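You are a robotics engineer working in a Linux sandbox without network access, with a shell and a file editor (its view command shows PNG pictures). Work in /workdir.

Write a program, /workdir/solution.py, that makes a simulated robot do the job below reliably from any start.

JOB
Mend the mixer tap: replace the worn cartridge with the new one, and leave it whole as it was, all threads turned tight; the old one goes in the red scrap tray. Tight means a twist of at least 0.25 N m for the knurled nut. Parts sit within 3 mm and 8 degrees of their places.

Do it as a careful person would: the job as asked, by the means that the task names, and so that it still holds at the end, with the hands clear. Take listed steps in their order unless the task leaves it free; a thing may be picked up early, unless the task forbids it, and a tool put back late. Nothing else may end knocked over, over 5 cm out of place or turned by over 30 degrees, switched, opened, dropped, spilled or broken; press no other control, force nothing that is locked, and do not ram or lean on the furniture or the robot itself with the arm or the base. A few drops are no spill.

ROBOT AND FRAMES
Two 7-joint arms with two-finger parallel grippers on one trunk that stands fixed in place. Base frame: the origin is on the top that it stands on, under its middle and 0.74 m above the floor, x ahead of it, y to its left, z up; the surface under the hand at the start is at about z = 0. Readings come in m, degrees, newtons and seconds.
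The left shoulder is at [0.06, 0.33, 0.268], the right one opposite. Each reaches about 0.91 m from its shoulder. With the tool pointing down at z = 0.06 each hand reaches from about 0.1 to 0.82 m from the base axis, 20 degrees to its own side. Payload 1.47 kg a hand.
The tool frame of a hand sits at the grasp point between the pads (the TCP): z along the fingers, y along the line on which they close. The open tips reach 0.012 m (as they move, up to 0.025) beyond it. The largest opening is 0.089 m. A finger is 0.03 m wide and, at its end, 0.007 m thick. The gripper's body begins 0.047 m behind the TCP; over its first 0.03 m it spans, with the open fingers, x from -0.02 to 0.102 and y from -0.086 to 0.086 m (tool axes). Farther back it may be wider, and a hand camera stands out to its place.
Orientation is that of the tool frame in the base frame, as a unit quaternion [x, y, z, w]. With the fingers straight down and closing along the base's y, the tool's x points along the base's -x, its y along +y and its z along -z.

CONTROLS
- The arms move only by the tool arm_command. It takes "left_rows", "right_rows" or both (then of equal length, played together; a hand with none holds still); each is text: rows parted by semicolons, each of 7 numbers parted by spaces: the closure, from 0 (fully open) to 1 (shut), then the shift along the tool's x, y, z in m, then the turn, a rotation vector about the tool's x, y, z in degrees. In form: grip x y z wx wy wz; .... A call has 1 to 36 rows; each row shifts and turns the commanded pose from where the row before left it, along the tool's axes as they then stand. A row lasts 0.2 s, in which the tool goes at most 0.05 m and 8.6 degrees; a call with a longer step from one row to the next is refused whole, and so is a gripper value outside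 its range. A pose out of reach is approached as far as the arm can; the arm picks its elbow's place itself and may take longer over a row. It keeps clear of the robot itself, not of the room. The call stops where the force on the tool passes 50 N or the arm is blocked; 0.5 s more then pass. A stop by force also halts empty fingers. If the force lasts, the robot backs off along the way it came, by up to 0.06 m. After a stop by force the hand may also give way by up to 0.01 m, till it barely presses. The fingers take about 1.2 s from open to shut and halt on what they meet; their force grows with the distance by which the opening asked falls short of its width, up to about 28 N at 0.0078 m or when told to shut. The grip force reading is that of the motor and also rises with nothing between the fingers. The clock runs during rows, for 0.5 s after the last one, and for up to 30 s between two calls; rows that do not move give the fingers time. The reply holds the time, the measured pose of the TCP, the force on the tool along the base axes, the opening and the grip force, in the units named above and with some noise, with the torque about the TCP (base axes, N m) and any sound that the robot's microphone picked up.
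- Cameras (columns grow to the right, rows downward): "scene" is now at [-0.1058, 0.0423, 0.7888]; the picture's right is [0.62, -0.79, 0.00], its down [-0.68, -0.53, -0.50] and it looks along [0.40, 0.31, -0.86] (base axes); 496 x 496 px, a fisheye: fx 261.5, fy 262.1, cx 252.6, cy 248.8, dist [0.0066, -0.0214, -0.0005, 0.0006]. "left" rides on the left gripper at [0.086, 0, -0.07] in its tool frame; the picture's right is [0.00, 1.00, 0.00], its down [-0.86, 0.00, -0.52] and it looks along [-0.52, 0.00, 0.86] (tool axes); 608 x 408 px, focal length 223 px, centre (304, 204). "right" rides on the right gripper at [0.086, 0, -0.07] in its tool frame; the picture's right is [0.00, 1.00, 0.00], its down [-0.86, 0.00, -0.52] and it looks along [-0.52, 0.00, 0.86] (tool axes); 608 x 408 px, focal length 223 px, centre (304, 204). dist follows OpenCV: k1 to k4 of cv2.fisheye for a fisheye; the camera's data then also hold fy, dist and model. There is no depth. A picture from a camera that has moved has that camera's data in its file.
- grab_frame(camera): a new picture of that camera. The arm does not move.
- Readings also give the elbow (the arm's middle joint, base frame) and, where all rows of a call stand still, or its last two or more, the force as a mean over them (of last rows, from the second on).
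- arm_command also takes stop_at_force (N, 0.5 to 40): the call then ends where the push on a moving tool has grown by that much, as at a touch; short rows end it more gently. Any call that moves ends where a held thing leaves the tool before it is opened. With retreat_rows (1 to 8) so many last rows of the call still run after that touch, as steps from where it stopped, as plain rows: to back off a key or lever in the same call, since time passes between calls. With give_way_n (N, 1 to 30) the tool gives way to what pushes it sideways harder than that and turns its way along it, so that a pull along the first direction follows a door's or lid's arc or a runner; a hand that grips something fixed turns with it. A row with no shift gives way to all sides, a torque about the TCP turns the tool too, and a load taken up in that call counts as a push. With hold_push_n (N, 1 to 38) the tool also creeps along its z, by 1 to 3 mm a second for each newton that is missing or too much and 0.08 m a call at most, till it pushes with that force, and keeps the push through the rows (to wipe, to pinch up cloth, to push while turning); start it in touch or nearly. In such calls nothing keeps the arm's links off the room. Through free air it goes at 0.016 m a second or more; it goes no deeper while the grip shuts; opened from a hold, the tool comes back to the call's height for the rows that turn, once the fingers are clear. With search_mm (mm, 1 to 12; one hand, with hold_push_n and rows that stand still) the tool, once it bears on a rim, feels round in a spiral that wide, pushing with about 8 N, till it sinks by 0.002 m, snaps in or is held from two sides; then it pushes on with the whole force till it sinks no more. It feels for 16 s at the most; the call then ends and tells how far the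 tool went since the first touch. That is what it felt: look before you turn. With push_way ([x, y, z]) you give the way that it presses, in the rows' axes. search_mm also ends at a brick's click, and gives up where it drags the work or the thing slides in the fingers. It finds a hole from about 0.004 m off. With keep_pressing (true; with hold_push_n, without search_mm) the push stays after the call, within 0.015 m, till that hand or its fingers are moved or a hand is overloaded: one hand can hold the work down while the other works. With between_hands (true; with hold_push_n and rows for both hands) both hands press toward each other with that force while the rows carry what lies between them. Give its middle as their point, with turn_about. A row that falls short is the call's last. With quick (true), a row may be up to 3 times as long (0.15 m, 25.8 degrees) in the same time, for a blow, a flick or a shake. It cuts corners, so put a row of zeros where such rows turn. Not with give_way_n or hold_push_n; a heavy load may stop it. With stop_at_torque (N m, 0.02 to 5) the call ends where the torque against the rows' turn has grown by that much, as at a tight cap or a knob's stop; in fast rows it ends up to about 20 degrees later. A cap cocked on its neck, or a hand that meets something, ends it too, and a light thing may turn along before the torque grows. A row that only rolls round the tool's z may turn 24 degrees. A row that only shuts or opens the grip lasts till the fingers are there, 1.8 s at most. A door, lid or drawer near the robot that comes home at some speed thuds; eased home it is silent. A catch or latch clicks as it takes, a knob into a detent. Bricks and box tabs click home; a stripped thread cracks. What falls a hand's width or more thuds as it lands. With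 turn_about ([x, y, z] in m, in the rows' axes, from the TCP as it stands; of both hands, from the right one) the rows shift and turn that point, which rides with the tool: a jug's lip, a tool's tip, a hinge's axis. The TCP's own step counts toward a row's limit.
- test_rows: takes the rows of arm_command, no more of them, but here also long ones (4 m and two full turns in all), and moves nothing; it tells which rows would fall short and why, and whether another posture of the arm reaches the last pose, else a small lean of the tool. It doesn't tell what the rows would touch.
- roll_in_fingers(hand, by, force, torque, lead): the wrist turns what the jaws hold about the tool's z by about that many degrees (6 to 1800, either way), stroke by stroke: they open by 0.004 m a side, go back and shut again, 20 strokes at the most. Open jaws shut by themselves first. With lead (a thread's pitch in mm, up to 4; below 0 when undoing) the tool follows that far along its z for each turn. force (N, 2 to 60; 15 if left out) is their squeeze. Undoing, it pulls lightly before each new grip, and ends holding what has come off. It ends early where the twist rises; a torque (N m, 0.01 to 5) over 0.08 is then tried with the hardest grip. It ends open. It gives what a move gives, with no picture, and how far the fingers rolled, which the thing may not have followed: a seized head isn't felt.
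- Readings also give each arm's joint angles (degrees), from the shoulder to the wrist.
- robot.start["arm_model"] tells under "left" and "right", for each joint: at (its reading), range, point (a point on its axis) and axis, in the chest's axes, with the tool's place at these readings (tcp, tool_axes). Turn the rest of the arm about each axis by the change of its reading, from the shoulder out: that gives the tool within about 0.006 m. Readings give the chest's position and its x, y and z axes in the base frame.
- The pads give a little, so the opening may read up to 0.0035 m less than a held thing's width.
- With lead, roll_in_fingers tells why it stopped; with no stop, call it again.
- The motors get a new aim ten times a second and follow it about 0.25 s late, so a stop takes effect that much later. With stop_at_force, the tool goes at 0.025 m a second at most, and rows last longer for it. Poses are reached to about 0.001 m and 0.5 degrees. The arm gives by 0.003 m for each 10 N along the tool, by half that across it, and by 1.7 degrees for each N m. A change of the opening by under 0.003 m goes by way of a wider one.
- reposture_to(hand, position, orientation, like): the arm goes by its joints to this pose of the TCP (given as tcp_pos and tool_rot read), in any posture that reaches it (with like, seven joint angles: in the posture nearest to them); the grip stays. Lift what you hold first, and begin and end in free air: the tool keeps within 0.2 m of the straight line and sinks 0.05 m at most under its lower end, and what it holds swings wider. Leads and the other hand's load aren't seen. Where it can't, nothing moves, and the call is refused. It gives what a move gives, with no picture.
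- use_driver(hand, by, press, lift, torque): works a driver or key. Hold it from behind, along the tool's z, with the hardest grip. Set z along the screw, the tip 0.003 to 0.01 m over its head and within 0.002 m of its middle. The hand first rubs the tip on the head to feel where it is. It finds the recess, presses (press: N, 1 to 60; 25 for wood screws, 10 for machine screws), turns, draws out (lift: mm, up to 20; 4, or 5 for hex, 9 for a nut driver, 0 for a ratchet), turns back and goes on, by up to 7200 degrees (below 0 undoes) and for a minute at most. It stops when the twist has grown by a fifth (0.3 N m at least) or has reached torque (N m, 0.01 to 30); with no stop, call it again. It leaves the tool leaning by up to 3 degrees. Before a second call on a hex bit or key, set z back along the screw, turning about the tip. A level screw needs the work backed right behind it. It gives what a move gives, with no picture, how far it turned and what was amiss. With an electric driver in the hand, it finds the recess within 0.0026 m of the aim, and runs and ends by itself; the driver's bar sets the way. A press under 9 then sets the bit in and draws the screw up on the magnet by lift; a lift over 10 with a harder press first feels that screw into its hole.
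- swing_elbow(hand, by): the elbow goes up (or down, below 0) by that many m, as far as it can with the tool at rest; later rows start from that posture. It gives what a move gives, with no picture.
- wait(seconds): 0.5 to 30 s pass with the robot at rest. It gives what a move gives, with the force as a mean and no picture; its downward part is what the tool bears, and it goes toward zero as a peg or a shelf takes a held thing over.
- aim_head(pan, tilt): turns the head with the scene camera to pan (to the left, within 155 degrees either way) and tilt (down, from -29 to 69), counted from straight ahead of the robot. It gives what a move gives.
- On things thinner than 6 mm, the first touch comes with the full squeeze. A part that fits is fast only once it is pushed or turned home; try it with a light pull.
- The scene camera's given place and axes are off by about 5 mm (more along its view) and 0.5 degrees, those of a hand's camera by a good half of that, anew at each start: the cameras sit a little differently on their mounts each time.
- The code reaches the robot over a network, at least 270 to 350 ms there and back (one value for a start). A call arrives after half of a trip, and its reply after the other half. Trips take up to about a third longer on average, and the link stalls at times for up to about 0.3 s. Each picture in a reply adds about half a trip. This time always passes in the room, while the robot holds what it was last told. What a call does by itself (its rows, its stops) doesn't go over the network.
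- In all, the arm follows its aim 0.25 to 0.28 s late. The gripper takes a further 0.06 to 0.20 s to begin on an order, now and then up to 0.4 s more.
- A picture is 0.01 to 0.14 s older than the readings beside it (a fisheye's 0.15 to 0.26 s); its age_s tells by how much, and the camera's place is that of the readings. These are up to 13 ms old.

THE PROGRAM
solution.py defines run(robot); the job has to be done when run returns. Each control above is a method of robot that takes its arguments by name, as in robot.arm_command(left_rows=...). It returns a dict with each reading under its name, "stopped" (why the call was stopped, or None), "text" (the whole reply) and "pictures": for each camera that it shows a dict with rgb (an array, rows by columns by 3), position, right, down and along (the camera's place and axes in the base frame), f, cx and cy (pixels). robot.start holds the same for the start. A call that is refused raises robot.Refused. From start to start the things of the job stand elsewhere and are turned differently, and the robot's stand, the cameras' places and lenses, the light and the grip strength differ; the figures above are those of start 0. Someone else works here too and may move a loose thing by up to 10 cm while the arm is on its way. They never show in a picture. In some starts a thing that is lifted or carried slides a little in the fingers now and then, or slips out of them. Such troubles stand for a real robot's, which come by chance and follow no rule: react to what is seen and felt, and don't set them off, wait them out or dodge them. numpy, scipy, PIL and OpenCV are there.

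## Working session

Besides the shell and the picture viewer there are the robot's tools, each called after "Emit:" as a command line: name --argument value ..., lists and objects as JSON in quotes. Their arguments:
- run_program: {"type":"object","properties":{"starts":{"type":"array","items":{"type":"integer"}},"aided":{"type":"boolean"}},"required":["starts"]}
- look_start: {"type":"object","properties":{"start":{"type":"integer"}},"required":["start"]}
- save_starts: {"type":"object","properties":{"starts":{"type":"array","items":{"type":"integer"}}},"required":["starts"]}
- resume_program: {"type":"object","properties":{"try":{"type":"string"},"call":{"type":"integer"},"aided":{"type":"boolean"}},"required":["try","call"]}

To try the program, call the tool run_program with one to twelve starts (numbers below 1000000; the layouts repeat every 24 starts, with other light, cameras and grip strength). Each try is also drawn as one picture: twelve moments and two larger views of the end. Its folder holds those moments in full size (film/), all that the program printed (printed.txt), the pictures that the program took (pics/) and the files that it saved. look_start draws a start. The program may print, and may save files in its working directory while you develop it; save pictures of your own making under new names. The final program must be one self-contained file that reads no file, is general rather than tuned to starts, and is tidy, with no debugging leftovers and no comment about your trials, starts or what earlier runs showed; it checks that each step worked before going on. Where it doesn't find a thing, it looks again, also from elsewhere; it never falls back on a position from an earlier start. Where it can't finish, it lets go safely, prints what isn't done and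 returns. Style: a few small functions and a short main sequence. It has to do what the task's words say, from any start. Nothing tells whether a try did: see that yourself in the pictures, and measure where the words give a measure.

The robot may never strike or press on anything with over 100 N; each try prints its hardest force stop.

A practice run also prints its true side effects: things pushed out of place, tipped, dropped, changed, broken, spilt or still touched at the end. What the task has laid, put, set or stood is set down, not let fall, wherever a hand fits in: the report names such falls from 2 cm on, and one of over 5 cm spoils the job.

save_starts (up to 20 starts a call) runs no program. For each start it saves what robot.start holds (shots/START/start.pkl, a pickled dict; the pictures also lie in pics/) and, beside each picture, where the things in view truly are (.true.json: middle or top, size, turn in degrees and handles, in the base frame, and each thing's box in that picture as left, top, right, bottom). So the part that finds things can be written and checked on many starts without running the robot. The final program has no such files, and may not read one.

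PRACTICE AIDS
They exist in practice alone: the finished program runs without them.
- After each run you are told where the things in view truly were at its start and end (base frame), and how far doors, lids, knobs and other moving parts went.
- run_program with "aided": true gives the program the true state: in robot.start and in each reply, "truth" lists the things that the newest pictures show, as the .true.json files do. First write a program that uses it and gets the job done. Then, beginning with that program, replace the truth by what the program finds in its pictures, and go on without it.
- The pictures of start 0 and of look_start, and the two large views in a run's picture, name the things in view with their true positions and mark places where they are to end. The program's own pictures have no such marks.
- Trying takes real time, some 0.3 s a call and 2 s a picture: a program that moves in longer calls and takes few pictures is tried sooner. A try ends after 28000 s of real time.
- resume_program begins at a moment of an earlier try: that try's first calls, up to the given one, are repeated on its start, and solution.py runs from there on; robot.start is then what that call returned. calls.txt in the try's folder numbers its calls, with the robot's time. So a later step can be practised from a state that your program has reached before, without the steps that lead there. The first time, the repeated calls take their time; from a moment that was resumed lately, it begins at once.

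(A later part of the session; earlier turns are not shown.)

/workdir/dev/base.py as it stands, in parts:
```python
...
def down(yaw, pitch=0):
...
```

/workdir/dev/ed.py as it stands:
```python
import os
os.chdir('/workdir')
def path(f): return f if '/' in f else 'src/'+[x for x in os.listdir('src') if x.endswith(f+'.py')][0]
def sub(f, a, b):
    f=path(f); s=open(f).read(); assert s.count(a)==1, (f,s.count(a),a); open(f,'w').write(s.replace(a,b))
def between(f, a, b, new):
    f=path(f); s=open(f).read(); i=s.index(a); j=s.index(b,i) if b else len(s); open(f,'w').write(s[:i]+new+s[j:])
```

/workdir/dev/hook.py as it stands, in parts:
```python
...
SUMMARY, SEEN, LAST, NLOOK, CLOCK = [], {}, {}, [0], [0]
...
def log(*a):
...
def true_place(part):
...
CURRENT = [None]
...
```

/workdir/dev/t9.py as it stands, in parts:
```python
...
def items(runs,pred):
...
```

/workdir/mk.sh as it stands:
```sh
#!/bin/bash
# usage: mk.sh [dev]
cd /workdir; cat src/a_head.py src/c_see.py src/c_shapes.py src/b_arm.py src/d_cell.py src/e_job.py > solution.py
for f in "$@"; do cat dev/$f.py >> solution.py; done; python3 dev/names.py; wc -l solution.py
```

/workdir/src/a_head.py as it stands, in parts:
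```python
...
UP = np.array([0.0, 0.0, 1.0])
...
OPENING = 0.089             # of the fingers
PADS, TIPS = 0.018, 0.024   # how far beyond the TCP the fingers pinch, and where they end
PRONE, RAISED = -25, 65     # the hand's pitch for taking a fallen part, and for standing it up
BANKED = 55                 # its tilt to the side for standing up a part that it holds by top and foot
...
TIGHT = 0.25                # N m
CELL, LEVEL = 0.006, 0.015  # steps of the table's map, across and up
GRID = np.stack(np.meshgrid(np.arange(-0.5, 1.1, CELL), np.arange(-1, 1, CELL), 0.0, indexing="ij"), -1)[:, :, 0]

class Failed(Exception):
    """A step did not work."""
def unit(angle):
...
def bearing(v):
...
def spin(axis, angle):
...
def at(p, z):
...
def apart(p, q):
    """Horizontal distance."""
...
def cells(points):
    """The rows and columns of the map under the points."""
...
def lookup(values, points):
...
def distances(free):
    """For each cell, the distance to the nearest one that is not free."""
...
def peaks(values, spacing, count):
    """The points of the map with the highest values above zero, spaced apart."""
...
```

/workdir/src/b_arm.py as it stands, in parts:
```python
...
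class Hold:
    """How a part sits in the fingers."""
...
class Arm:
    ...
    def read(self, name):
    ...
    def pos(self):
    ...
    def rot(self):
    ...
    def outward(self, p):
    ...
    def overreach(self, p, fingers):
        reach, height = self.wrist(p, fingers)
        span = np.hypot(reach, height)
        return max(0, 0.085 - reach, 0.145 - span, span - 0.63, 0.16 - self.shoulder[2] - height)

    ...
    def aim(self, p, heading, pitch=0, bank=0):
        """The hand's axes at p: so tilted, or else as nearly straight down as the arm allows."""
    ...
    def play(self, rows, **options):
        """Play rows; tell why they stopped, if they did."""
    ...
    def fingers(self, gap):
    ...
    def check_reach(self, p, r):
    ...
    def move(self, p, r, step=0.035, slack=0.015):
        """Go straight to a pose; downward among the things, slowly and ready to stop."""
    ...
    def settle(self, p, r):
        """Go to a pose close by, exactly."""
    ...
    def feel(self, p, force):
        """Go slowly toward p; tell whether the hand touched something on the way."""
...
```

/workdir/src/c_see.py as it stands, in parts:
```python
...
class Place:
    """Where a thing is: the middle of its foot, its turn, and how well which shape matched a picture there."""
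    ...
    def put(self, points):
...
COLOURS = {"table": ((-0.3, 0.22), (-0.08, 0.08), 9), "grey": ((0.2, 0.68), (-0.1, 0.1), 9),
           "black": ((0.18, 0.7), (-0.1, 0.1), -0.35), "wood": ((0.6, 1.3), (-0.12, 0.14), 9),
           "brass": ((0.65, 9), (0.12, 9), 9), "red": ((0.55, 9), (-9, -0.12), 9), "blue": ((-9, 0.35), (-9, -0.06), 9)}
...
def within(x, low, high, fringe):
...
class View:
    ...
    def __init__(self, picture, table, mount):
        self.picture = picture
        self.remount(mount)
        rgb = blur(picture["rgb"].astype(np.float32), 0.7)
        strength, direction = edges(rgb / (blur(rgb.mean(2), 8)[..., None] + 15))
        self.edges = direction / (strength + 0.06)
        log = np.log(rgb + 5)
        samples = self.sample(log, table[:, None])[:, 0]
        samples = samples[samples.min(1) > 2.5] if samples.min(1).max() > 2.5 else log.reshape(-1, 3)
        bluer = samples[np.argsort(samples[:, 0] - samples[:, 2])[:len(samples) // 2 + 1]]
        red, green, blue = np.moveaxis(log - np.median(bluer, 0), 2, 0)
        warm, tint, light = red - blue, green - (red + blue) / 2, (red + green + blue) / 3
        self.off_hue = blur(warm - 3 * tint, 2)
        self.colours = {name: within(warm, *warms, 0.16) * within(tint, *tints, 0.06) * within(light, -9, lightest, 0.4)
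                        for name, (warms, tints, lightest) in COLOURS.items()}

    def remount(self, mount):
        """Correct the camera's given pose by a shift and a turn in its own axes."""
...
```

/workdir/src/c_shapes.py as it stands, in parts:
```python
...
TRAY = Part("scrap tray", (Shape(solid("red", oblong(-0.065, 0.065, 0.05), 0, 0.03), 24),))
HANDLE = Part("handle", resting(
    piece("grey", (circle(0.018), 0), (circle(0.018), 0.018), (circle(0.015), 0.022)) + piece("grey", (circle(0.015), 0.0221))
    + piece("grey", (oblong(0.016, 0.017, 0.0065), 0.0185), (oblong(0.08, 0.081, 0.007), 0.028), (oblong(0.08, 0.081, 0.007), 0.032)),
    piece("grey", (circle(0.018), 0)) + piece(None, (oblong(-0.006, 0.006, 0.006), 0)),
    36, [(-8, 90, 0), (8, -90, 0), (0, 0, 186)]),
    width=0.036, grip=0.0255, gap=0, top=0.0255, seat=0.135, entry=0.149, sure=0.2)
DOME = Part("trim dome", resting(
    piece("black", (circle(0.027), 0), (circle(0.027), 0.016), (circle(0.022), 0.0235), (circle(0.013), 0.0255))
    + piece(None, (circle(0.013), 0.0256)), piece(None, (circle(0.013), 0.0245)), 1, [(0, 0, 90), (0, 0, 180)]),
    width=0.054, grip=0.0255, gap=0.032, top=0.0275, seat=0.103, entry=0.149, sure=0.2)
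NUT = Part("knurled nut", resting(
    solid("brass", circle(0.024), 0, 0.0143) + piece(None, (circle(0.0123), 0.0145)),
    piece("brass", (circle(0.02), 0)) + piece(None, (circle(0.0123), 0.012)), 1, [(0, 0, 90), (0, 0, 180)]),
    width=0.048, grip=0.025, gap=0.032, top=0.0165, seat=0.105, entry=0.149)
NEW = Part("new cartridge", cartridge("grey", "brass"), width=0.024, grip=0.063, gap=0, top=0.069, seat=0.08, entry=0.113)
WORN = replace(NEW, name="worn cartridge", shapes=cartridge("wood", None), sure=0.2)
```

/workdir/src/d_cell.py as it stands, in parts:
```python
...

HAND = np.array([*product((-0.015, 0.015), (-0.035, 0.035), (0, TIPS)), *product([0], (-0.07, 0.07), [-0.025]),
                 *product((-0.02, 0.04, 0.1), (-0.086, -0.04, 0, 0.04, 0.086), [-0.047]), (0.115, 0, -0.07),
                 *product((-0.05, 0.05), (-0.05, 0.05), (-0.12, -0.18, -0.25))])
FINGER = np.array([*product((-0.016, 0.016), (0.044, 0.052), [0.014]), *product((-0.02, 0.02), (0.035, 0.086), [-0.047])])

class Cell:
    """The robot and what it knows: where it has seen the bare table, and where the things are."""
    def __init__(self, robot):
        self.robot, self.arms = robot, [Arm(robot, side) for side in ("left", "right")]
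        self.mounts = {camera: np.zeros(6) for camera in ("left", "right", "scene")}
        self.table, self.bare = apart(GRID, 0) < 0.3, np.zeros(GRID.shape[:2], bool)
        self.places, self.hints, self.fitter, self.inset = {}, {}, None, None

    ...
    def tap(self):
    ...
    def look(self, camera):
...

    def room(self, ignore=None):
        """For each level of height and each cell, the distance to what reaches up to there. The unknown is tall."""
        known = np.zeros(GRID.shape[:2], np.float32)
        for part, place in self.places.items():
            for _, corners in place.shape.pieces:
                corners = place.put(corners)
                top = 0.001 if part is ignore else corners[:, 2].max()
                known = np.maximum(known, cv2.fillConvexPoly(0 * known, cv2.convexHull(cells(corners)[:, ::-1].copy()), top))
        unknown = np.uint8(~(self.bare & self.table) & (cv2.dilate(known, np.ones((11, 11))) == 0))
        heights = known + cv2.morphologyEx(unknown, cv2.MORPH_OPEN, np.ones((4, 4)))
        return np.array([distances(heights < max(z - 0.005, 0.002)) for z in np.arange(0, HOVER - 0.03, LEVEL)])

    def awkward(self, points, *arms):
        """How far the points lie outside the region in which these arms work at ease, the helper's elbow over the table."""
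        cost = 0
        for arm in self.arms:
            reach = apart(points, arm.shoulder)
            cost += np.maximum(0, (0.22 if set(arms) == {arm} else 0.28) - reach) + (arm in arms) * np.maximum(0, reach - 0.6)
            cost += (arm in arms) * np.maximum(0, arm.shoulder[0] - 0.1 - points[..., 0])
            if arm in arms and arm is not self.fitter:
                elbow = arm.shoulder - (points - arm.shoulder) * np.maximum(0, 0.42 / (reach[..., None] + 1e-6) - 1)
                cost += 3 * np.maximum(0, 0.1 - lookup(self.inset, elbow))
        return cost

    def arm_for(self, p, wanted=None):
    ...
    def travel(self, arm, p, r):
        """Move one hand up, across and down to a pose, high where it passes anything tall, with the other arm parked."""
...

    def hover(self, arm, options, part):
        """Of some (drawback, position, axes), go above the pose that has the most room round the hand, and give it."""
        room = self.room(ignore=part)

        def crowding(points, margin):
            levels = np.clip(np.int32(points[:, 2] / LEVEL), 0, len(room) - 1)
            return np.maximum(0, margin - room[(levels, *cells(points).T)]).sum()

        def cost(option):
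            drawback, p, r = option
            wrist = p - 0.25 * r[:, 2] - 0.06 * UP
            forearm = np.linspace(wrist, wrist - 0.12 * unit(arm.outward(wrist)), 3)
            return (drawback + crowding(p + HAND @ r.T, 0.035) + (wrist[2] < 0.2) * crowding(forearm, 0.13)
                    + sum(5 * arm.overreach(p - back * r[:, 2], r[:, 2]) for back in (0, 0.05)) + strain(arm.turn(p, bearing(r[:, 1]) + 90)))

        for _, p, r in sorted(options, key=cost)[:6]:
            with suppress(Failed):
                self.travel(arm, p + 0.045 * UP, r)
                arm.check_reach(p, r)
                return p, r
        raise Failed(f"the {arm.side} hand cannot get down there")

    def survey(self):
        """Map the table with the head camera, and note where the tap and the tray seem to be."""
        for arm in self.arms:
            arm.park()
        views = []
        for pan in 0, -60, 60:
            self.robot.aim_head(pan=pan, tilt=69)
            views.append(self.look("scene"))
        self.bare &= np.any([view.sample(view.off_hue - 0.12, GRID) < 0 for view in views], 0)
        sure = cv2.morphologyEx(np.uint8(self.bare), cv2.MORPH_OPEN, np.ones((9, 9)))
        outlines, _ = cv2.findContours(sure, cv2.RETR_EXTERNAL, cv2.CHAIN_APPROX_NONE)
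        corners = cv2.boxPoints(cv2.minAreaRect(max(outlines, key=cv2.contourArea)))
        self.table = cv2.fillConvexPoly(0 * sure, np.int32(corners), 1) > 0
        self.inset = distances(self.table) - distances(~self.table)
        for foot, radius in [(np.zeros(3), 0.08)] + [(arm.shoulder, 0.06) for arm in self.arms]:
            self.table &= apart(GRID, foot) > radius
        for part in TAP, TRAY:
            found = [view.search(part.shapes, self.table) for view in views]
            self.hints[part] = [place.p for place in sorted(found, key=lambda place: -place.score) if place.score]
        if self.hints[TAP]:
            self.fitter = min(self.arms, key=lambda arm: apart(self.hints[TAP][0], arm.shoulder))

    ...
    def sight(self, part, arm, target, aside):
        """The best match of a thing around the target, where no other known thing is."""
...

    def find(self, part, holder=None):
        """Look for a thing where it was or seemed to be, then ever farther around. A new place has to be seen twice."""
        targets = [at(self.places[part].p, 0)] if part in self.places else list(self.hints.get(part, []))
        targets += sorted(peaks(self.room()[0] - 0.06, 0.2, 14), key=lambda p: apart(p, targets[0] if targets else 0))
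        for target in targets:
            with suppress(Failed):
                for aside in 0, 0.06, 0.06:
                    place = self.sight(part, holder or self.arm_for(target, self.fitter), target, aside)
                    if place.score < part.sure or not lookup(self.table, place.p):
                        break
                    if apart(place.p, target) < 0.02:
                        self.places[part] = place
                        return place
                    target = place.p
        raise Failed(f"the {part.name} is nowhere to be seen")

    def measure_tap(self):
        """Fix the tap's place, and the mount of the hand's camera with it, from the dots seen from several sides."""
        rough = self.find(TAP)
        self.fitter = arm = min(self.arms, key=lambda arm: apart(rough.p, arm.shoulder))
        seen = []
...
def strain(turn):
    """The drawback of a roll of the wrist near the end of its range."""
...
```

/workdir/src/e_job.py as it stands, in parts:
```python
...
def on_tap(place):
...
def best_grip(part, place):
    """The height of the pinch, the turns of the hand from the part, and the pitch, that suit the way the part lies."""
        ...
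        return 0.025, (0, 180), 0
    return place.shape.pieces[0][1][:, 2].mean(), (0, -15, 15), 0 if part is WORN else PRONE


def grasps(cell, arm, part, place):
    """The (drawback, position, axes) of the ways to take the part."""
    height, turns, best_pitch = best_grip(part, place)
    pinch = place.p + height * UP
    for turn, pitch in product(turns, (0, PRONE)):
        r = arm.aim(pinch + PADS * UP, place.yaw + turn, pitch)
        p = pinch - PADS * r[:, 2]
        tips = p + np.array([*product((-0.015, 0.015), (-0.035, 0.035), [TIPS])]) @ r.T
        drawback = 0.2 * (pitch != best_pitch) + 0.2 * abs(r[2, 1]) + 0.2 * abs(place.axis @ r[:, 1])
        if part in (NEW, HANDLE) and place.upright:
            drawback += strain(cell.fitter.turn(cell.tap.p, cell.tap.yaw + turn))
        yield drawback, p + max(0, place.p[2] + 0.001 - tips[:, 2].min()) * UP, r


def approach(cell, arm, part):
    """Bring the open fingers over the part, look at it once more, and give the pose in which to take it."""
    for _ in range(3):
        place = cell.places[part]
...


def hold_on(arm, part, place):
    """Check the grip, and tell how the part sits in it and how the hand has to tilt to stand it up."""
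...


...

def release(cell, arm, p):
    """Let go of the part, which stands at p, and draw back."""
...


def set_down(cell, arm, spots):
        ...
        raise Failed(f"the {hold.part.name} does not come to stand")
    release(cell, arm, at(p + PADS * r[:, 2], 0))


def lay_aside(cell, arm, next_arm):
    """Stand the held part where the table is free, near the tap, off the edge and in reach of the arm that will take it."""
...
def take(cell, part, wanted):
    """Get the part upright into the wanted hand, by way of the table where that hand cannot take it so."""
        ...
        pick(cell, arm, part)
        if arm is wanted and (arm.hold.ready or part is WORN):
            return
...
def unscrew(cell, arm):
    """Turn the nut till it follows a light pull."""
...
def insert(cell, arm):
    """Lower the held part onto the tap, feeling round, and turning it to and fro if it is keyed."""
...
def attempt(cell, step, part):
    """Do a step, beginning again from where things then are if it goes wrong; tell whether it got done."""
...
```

View /workdir/v/m.png

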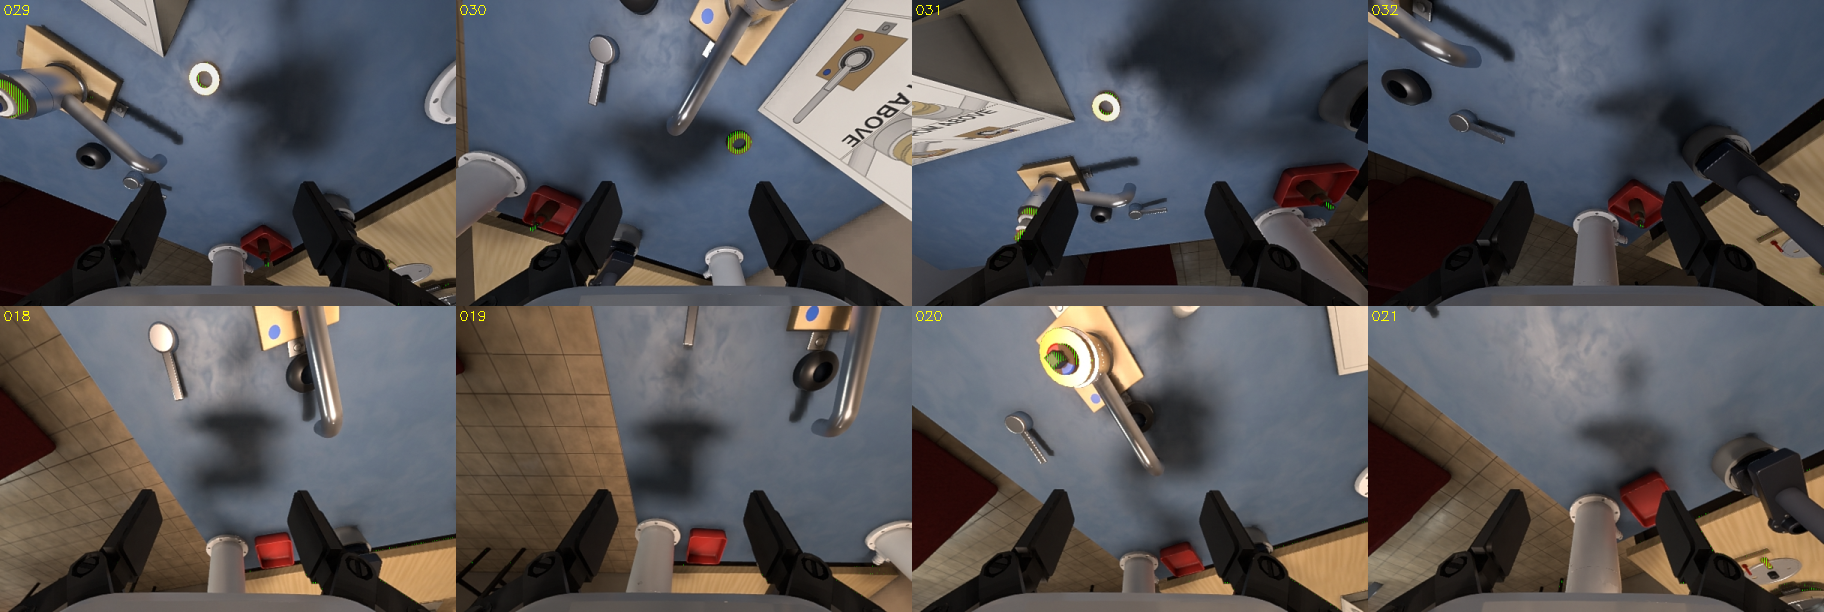

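```bash
cd /workdir; mkdir -p dev/old/v27; cp src/* dev/old/v27/; python3 - <<'E'
import sys; sys.path.insert(0,'dev')
from ed import *
sub('head','PRONE, RAISED = -25, 65 ','PRONE, RAISED = -30, 60 ')
sub('head','''CELL, LEVEL = 0.006, 0.015  # steps of the table's map, across and up
''','''STANDOFF = 0.045            # from where the hand feels its way to a part or the table
CELL = 0.006                # the step of the table's map
LEVELS = np.arange(0, 0.2, 0.015)
''')
sub('see','''for name, (warms, tints, lightest) in COLOURS.items()}
''','''for name, (warms, tints, lightest) in COLOURS.items()}
        self.colours["brass"] = np.maximum(self.colours["brass"], within(rgb[..., :2].min(2), 245, 999, 10))    # in glare
''')
between('cell','HAND = np.array','FINGER =','''HAND = np.array([*product((-0.015, 0.015), (-0.042, 0.042), (TIPS, 0.008, -0.008)),
                 *product((-0.015, 0.015), (-0.07, -0.045, 0.045, 0.07), [-0.028]),
                 *product(np.linspace(-0.02, 0.1, 7), np.linspace(-0.08, 0.08, 9), [-0.047]), (0.115, 0, -0.07),
                 *product((-0.05, 0, 0.05), (-0.05, 0, 0.05), (-0.1, -0.15, -0.2, -0.25))])
''')
sub('cell','self.places, self.hints, self.fitter, self.inset = {}, {}, None, None','self.places, self.hints, self.tried, self.fitter, self.inset = {}, {}, [], None, None')
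between('cell','    def room(','    def awkward(','''    def room(self, ignore=None):
        """For each level of height and each cell, the distance to the nearest thing. What is unknown counts as tall."""
        known, solid = np.zeros(GRID.shape[:2], np.uint8), np.zeros((len(LEVELS), *GRID.shape[:2]), np.uint8)
        for part, place in self.places.items():
            for corners in (place.put(corners) for _, corners in place.shape.pieces):
                outline = cv2.fillConvexPoly(0 * known, cv2.convexHull(cells(corners)[:, ::-1].copy()), 1)
                known |= outline
                if part is not ignore:
                    solid[(LEVELS > corners[:, 2].min() - 0.02) & (LEVELS < corners[:, 2].max() + 0.003)] |= outline
        unknown = np.uint8(~(self.bare & self.table) & (cv2.dilate(known, np.ones((11, 11))) == 0))
        return np.array([distances(level == 0) for level in solid | cv2.morphologyEx(unknown, cv2.MORPH_OPEN, np.ones((4, 4)))])

''')
sub('cell','cost += 3 * np.maximum(0, 0.1 - lookup(self.inset, elbow))','cost += 5 * np.maximum(0, min(0.14, lookup(self.inset, arm.shoulder)) - lookup(self.inset, elbow))')
between('cell','    def hover(','    def survey(','''    def hover(self, arm, options, part):
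        """Of some (drawback, position, axes), take the pose with the most room that has not failed yet; stop short of it."""
        room = self.room(ignore=part)

        def crowding(points, margin):
            levels = np.maximum(0, np.searchsorted(LEVELS, points[:, 2]) - 1)
            return np.sum(np.maximum(0, 1 - room[(levels, *cells(points).T)] / margin)**3)

        def cost(option):
            drawback, p, r = option
            wrist = p - 0.25 * r[:, 2] - 0.06 * UP
            forearm = np.linspace(wrist, wrist - 0.12 * unit(arm.outward(wrist)), 3)
            return (drawback + 0.08 * crowding(p + HAND @ r.T, 0.035) + 0.5 * (wrist[2] < 0.17) * crowding(forearm, 0.2)
                    + sum(5 * arm.overreach(p - back * r[:, 2], r[:, 2]) for back in (0, STANDOFF))
                    + sum(0.4 for q, s in self.tried if apart(p, q) < 0.02 and np.linalg.norm(r - s) < 0.6)
                    + strain(arm.turn(p, bearing(r[:, 1]) + 90)))

        for _, p, r in sorted(options, key=cost)[:4]:
            with suppress(Failed):
                self.tried.append((p, r))
                self.travel(arm, p + STANDOFF * (UP if arm.hold else -r[:, 2]), r)
                arm.check_reach(p, r)
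                return p, r
        raise Failed(f"the {arm.side} hand cannot get down there")

''')
between('cell','    def find(','    def measure_tap(','''    def find(self, part, holder=None):
        """Look for a thing where it was or seemed to be, then ever farther around. A new place has to be seen twice."""
        targets = [at(self.places[part].p, 0)] if part in self.places else list(self.hints.get(part, []))
        targets += sorted(peaks(self.room()[0] - 0.06, 0.18, 24), key=lambda p: apart(p, targets[0] if targets else 0))
        seen, aside = targets[:1], 0
        for target in targets[:9 if part in self.places else 20]:
            arm = holder or self.arm_for(targets[0] if part in self.places else target, self.fitter)
            with suppress(Failed):
                for _ in range(2):
                    place, aside = self.sight(part, arm, target, aside), 0.06
                    if place.score < part.sure or not lookup(self.table, place.p):
                        break
                    if apart(seen, place.p).min() < 0.02:
                        self.places[part] = place
                        return place
                    seen.append(target := place.p)
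        raise Failed(f"the {part.name} is nowhere to be seen")

''')
sub('arm','0.16 - self.shoulder[2] - height','0.13 - self.shoulder[2] - height')
between('job','def grasps(','def approach(','''def grasps(cell, arm, part, place):
    """The (drawback, position, axes) of the ways to take the part."""
    height, turns, best_pitch = best_grip(part, place)
    pinch = place.p + height * UP
    for turn, pitch in product(turns, [0] if on_tap(place) else [0, PRONE]):
        r = arm.aim(pinch + PADS * UP, place.yaw + turn, pitch)
        p = pinch - PADS * r[:, 2]
        tips = p + np.array([*product((-0.015, 0.015), (-0.035, 0.035), [TIPS])]) @ r.T
        drawback = 0.2 * ((pitch != best_pitch) + abs(r[2, 1]) + abs(place.axis @ r[:, 1]))
        if part in (NEW, HANDLE) and place.upright:
            drawback += strain(cell.fitter.turn(cell.tap.p, cell.tap.yaw + turn))
        if part is not WORN and place.axis @ r[:, 0] < -0.7:
            drawback += 0.3
        yield drawback, p + max(0, place.p[2] + 0.001 - tips[:, 2].min()) * UP, r


''')
sub('job','(0, -15, 15), 0 if part is WORN','(0, -15, 15, 180, 165, 195), 0 if part is WORN')
between('job','def hold_on(','def release(','''def hold_on(arm, part, place, exact):
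    """Check the grip, and tell how the part sits in it and how the hand has to tilt to set it down."""
    x, y, z = arm.rot.T @ place.axis
    ready = exact and place.upright and z < -0.999 and abs(arm.read("width") - part.width) < 0.003
    if not ready and (on_tap(place) or abs(arm.read("width") - part.width) > 0.018):
        raise Failed(f"the fingers did not get the {part.name}")
    if place.upright or part is WORN or x < -0.7:
        tilt = (0 if ready else round(np.degrees(np.arcsin(arm.rot[2, 0]))), 0)
    else:
        tilt = (0, -BANKED * np.sign(y)) if abs(y) > 0.7 else (RAISED, 0)
    return Hold(part, place.yaw - arm.heading, tilt, part.grip - PADS if place.upright else 0.022, ready)


def pick(cell, arm, part):
    """Take the part from where it was last found, and lift it clear."""
    arm.fingers(part.width + 0.035)
    p, r = approach(cell, arm, part)
    place = cell.places[part]
    arm.settle(p - STANDOFF * r[:, 2], r)
    short = arm.feel(p, 5) * np.linalg.norm(arm.pos - p)
    if short > 0.025:
        raise Failed(f"the fingers met something beside the {part.name}")
    arm.settle(p if short < 0.003 else arm.pos + 0.002 * UP, r)
    arm.fingers(0)
    arm.hold = hold_on(arm, part, place, short < 0.003)
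    cell.tried.clear()
    if part is NUT and on_tap(place):
        unscrew(cell, arm)
    del cell.places[part]
    lift = max(0.03, on_tap(place) * (part.entry + 0.008 - place.p[2]))
    arm.move(arm.pos + lift * UP - 0.1 * at(r[:, 2], 0), arm.rot, 0.01)


''')
sub('job','''    release(cell, arm, at(p + PADS * r[:, 2], 0))
''','''    cell.tried.clear()
    release(cell, arm, at(p + PADS * r[:, 2], 0))
''')
sub('job','''        if arm is wanted and (arm.hold.ready or part is WORN):''','''        if arm is wanted and (arm.hold.ready or part is WORN or on_tap(place)):''') if 0 else None
E
cat > dev/exp2.py <<'E'

# ======== experiment: let the parts fall around the tap and fetch them again
def spill(cell, part):
    arm = cell.fitter
    for _ in range(50):
        d = RNG[0].normal(0, 0.07, 3); p = at(cell.tap.p + d, RNG[0].uniform(0.2, 0.25))
        if cell.awkward(p, arm) < 0.03 and lookup(cell.room()[-1], p) > 0.14: break
    cell.travel(arm, p, arm.aim(p, arm.outward(p) + RNG[0].uniform(-120, 120)))
    hold, arm.hold = arm.hold, None; arm.fingers(OPENING); arm.play([[0] * 6] * 8)
    cell.places[part] = Place(at(p, 0), 0, part.shapes[0]); CURRENT[0] = part
    look(cell, arm.side, 'spilt'); log('SPILT', part.name, p)
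def fetch(cell, part):
    take(cell, part, cell.fitter)
def aside(cell, part):
    take(cell, part, cell.fitter); lay_aside(cell, cell.fitter, cell.fitter)
RNG = [None]
def _run(robot):
    cell = Cell(robot); RNG[0] = np.random.default_rng(int(abs(cell.arms[0].pos.sum()) * 1e6) + int(cell.robot.start['pictures']['scene']['rgb'].sum()))
    global print
    fails = []
    def print(*a):
        log('PRINT', *a); fails.append(a)
        if sum('nowhere' in str(f) for f in fails) > 0 or len(fails) > 5: raise GeneratorExit
    attempt(cell, inspect, NEW)
    for part in HANDLE, DOME, NUT, NEW, DOME, HANDLE, NUT, NEW:
        if part in LOST: continue
        fails.clear(); t0 = CLOCK[0]; was = ''
        try:
            if not attempt(cell, fetch, part): break
            fails.clear()
            try: spill(cell, part)
            except Slipped as e: cell.places[part] = e.place
            t0 = CLOCK[0]; ok = attempt(cell, aside, part)
        except GeneratorExit: ok = False
        t = true_place(part)[1]; rel = (np.array(t['centre']) - cell.tap.p) @ spin(UP, cell.tap.yaw)
        SUMMARY.append('%s %d+%d f%d' % (part.name[:3], t0, CLOCK[0] - t0, len(fails)) + ('' if ok else ' LOST %s %s' % (np.round(rel, 2), t['tilt'])))
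        if not ok:
            LOST.append(part); cell.places.pop(part, None)
            if apart(rel, 0) < 0.03: break
    attempt(cell, withdraw, TRAY)
LOST = []
E
./mk.sh hook exp2
```

```text
unused: ['b_survey_search']
1152 solution.py
```

```bash
cd /workdir && wc -l src/* dev/hook.py dev/exp2.py && cat src/a_head.py src/c_see.py
```

```text
   75 src/a_head.py
  179 src/b_arm.py
  180 src/c_see.py
   79 src/c_shapes.py
  194 src/d_cell.py
  290 src/e_job.py
  114 dev/hook.py
   41 dev/exp2.py
 1152 total
"""Replace the cartridge of a mixer tap and put the tap together again."""
from contextlib import suppress
from dataclasses import dataclass, replace
from itertools import product

import cv2
import numpy as np
from scipy.optimize import least_squares
from scipy.spatial.transform import Rotation

UP = np.array([0.0, 0.0, 1.0])
HOVER, HIGH = 0.23, 0.35    # tool heights that clear the tap, and the leaflet too
OPENING = 0.089             # of the fingers
PADS, TIPS = 0.018, 0.024   # how far beyond the TCP the fingers pinch, and where they end
PRONE, RAISED = -30, 60     # the hand's pitch for taking a fallen part, and for standing it up
BANKED = 55                 # its tilt to the side for standing up a part that it holds by top and foot
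PITCH = 0.0015              # of the nut's thread
STROKE = 240                # degrees that the wrist turns the nut with one grip
TIGHT = 0.25                # N m
STANDOFF = 0.045            # from where the hand feels its way to a part or the table
CELL = 0.006                # the step of the table's map
LEVELS = np.arange(0, 0.2, 0.015)
GRID = np.stack(np.meshgrid(np.arange(-0.5, 1.1, CELL), np.arange(-1, 1, CELL), 0.0, indexing="ij"), -1)[:, :, 0]


class Failed(Exception):
    """A step did not work."""


def unit(angle):
    return np.array([np.cos(np.radians(angle)), np.sin(np.radians(angle)), 0.0])


def bearing(v):
    return np.degrees(np.arctan2(v[1], v[0]))


def wrap(angle):
    return (angle + 180) % 360 - 180


def spin(axis, angle):
    return Rotation.from_rotvec(np.multiply(axis, angle), degrees=True).as_matrix()


def at(p, z):
    return np.array([p[0], p[1], z])


def apart(p, q):
    """Horizontal distance."""
    return np.linalg.norm((np.asarray(p) - q)[..., :2], axis=-1)


def cells(points):
    """The rows and columns of the map under the points."""
    return np.int32(np.clip(np.round((points - GRID[0, 0])[..., :2] / CELL), 0, np.subtract(GRID.shape[:2], 1)))


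def lookup(values, points):
    return values[tuple(np.moveaxis(cells(points), -1, 0))]


def distances(free):
    """For each cell, the distance to the nearest one that is not free."""
    return cv2.distanceTransform(np.uint8(free), cv2.DIST_L2, 5) * CELL


def peaks(values, spacing, count):
    """The points of the map with the highest values above zero, spaced apart."""
    found, values = [], values.copy()
    while len(found) < count and values.max() > 0:
        found.append(GRID.reshape(-1, 3)[values.argmax()])
        values[apart(GRID, found[-1]) < spacing] = 0
    return found

# ---------------------------------------------------------------- seeing

@dataclass(frozen=True, eq=False)
class Shape:
    """The look of a thing: convex pieces, each a colour (or None) and its corners. The first gives the main colour."""
    pieces: list
    turns: int = 1              # how many turns about the vertical a search has to try
    ground: str = "table"       # the colour around it
    axis: tuple = (0, 0, 1)     # where its top points
    underside: tuple = ()       # further pieces that show from the side of its foot


@dataclass
class Place:
    """Where a thing is: the middle of its foot, its turn, and how well which shape matched a picture there."""
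    p: np.ndarray
    yaw: float = 0.0
    shape: Shape = None
    score: float = 0.0

    def put(self, points):
        return self.p + points @ spin(UP, self.yaw).T

    @property
    def axis(self):
        return spin(UP, self.yaw) @ self.shape.axis

    @property
    def upright(self):
        return self.axis[2] > 0.9


# Ranges of red over blue, of green over both, and the most brightness: logarithms, less those of the table.
COLOURS = {"table": ((-0.3, 0.22), (-0.08, 0.08), 9), "grey": ((0.2, 0.68), (-0.1, 0.1), 9),
           "black": ((0.18, 0.7), (-0.1, 0.1), -0.35), "wood": ((0.6, 1.3), (-0.12, 0.14), 9),
           "brass": ((0.65, 9), (0.12, 9), 9), "red": ((0.55, 9), (-9, -0.12), 9), "blue": ((-9, 0.35), (-9, -0.06), 9)}
SURE = 0.15     # the least score of a match that counts


def within(x, low, high, fringe):
    return np.clip(np.minimum(x - low, high - x) / fringe + 0.5, 0, 1)


def blur(image, sigma):
    return cv2.GaussianBlur(image, (0, 0), sigma)


def edges(image):
    """The strength of the image's edges, and their doubled direction as a vector of that length."""
    gy, gx = np.gradient(image, axis=(0, 1))
    strength = np.sqrt((gx * gx + gy * gy).sum(2, keepdims=True)) + 1e-6
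    return strength, np.dstack([(gx * gx - gy * gy).sum(2), 2 * (gx * gy).sum(2)]) / strength


def summit(scores):
    """The column and row of the highest score, to a fraction of a pixel."""
    row, column = np.unravel_index(scores.argmax(), scores.shape)
    padded = np.pad(scores, 1, "reflect")
    triples = padded[row + 1, column:column + 3], padded[row:row + 3, column + 1]
    return np.add((column, row), [(c - a) / (4 * b - 2 * a - 2 * c + 1e-9) for a, b, c in triples])


class View:
    """A picture with its camera, its edges, and its colours as told against those at some points of the table."""

    def __init__(self, picture, table, mount):
        self.picture = picture
        self.remount(mount)
        rgb = blur(picture["rgb"].astype(np.float32), 0.7)
        strength, direction = edges(rgb / (blur(rgb.mean(2), 8)[..., None] + 15))
        self.edges = direction / (strength + 0.06)
        log = np.log(rgb + 5)
        samples = self.sample(log, table[:, None])[:, 0]
        samples = samples[samples.min(1) > 2.5] if samples.min(1).max() > 2.5 else log.reshape(-1, 3)
        bluer = samples[np.argsort(samples[:, 0] - samples[:, 2])[:len(samples) // 2 + 1]]
        red, green, blue = np.moveaxis(log - np.median(bluer, 0), 2, 0)
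        warm, tint, light = red - blue, green - (red + blue) / 2, (red + green + blue) / 3
        self.off_hue = blur(warm - 3 * tint, 2)
        self.colours = {name: within(warm, *warms, 0.16) * within(tint, *tints, 0.06) * within(light, -9, lightest, 0.4)
                        for name, (warms, tints, lightest) in COLOURS.items()}
        self.colours["brass"] = np.maximum(self.colours["brass"], within(rgb[..., :2].min(2), 245, 999, 10))    # in glare

    def remount(self, mount):
        """Correct the camera's given pose by a shift and a turn in its own axes."""
        axes = np.column_stack([self.picture[k] for k in ("right", "down", "along")])
        self.eye = self.picture["position"] + axes @ mount[:3]
        self.axes = axes @ Rotation.from_rotvec(mount[3:]).as_matrix()

    def project(self, points):
        camera = self.picture
        d = (points - self.eye) @ self.axes
        if camera.get("model") == "fisheye":
            r = np.hypot(d[..., :1], d[..., 1:2]) + 1e-9
            angle = np.arctan2(r, d[..., 2:])
            scale = angle * np.polyval([*camera["dist"][::-1], 1], np.minimum(angle, 1.2)**2) / r
        else:
            scale = 1 / np.maximum(d[..., 2:], 1e-4)
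        return d[..., :2] * scale * [camera["f"], camera.get("fy", camera["f"])] + [camera["cx"], camera["cy"]]

    def sample(self, image, points):
        """The image's values at a grid of points in space; zero outside the picture."""
        return cv2.remap(image, self.project(points).astype(np.float32), None, cv2.INTER_LINEAR)

    def blank(self, corners):
        """Blank out what the convex piece with these corners covers."""
        outline = cv2.convexHull(np.int32(np.clip(self.project(corners), -1000, 1600)))
        for image in self.edges, *self.colours.values():
            cv2.polylines(cv2.fillConvexPoly(image, outline, 0), [outline], True, 0, 7)

    def sketch(self, place):
        """Draw the shape at its place: the drawing's corner in the picture, its pieces' colours, and their masks."""
        shape = place.shape
        pieces = sorted(shape.pieces, key=lambda piece: (np.max(piece[1] @ shape.axis).round(5),
                                                         -apart(place.put(piece[1].mean(0)), self.eye)))
        if place.axis @ (self.eye - place.p) < 0:
            pieces = [*pieces[::-1], *shape.underside]
        outlines = [np.clip(self.project(place.put(corners)), -100, 700) for _, corners in pieces]
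        corner = np.floor(np.concatenate(outlines).min(0)).astype(int) - 5
        size = np.ceil(np.concatenate(outlines).max(0)).astype(int) + 6 - corner
        zoom = int(np.clip(250 / size.max(), 1, 4))
        canvas = np.zeros(size[::-1] * zoom, np.uint8)
        for k, outline in enumerate(outlines, 1):
            hull = cv2.convexHull(np.int32(((outline - corner + 0.5) * zoom - 0.5) * 16))
            cv2.fillConvexPoly(canvas, hull, k, shift=4)
        masks = [cv2.resize(np.float32(canvas == k), size, interpolation=cv2.INTER_AREA) for k in range(len(pieces) + 1)]
        return corner, [shape.ground] + [colour for colour, _ in pieces], np.dstack(masks)

    def match(self, place, slack, soft=0.6):
        """Slide the shape from its place by up to slack pixels to where it fits best; the score is 1 at most."""
        corner, colours, masks = self.sketch(place)

        def slide(image, weights):
            shift = np.column_stack([np.eye(2), slack - corner])
            window = cv2.warpAffine(image, shift, np.add(masks.shape[1::-1], 2 * slack), flags=cv2.INTER_NEAREST)
            return cv2.matchTemplate(window, weights, cv2.TM_CCORR)

        strength, direction = edges(masks)
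        scores = np.maximum(slide(self.edges, blur(direction, soft) / (strength.sum() + 1)), 0)
        masks[..., 0] *= blur(masks[..., 0], 2.5) < 0.95
        wanted = set(colours) - {None}
        for name in wanted:
            mask = masks[..., [colour == name for colour in colours]].sum(2)
            scores *= ((slide(self.colours[name], mask) + 2) / (mask.sum() + 2) * 0.8 + 0.2)**(2 / len(wanted))
        middle = place.p + place.shape.pieces[0][1][:, 2].max() * UP
        pixels_per_metre = (self.project(middle + 1e-4 * np.eye(3)[:2]) - self.project(middle)).T / 1e-4
        shift = np.linalg.lstsq(pixels_per_metre, summit(scores) - slack)[0]
        return replace(place, p=place.p + at(shift, 0), score=float(scores.max()))

    def refine(self, place):
        """Improve a rough match, turning it by ever smaller steps."""
        step = 180 / place.shape.turns
        for _ in range(5 if place.shape.turns > 1 else 2):
            yaws = place.yaw + step * np.array([-1, 0, 1] if place.shape.turns > 1 else [0])
            place, step = best(self.match(replace(place, yaw=yaw), 4) for yaw in yaws), step / 2
        return place

    def fit(self, shape, p, slack):
        """The best match of the shape within about slack metres of p."""
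        pixels = int(slack * self.picture["f"] / np.linalg.norm(p - self.eye)) + 2
        rough = [self.match(Place(p, yaw, shape), pixels, 1.5) for yaw in np.arange(shape.turns) * 360 / shape.turns]
        return best(self.refine(place) for place in sorted(rough, key=lambda place: -place.score)[:2])

    def search(self, shapes, region, guesses=()):
        """Match the shapes at the guesses, then where in the region their colour stands out from the table."""
        colour, corners = shapes[0].pieces[0]
        points, size = GRID + corners.mean(0) * UP, np.ptp(corners[:, 1])
        own, table = (self.sample(self.colours[name], points) for name in (colour, "table"))
        own = cv2.morphologyEx(own, cv2.MORPH_TOPHAT, np.ones((int(1.6 * size / CELL),) * 2))
        promise = blur(own, size / CELL / 3) * blur(table, size / CELL) * region
        found = Place(np.zeros(3))
        for p in [*guesses, *peaks(promise - 0.02, size, 5)]:
            found = best([found] + [self.fit(shape, p, 0.6 * size) for shape in shapes])
            if found.score > 1.5 * SURE:
                break
        return found


def best(places):
    return max(places, key=lambda place: place.score, default=Place(np.zeros(3)))
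```

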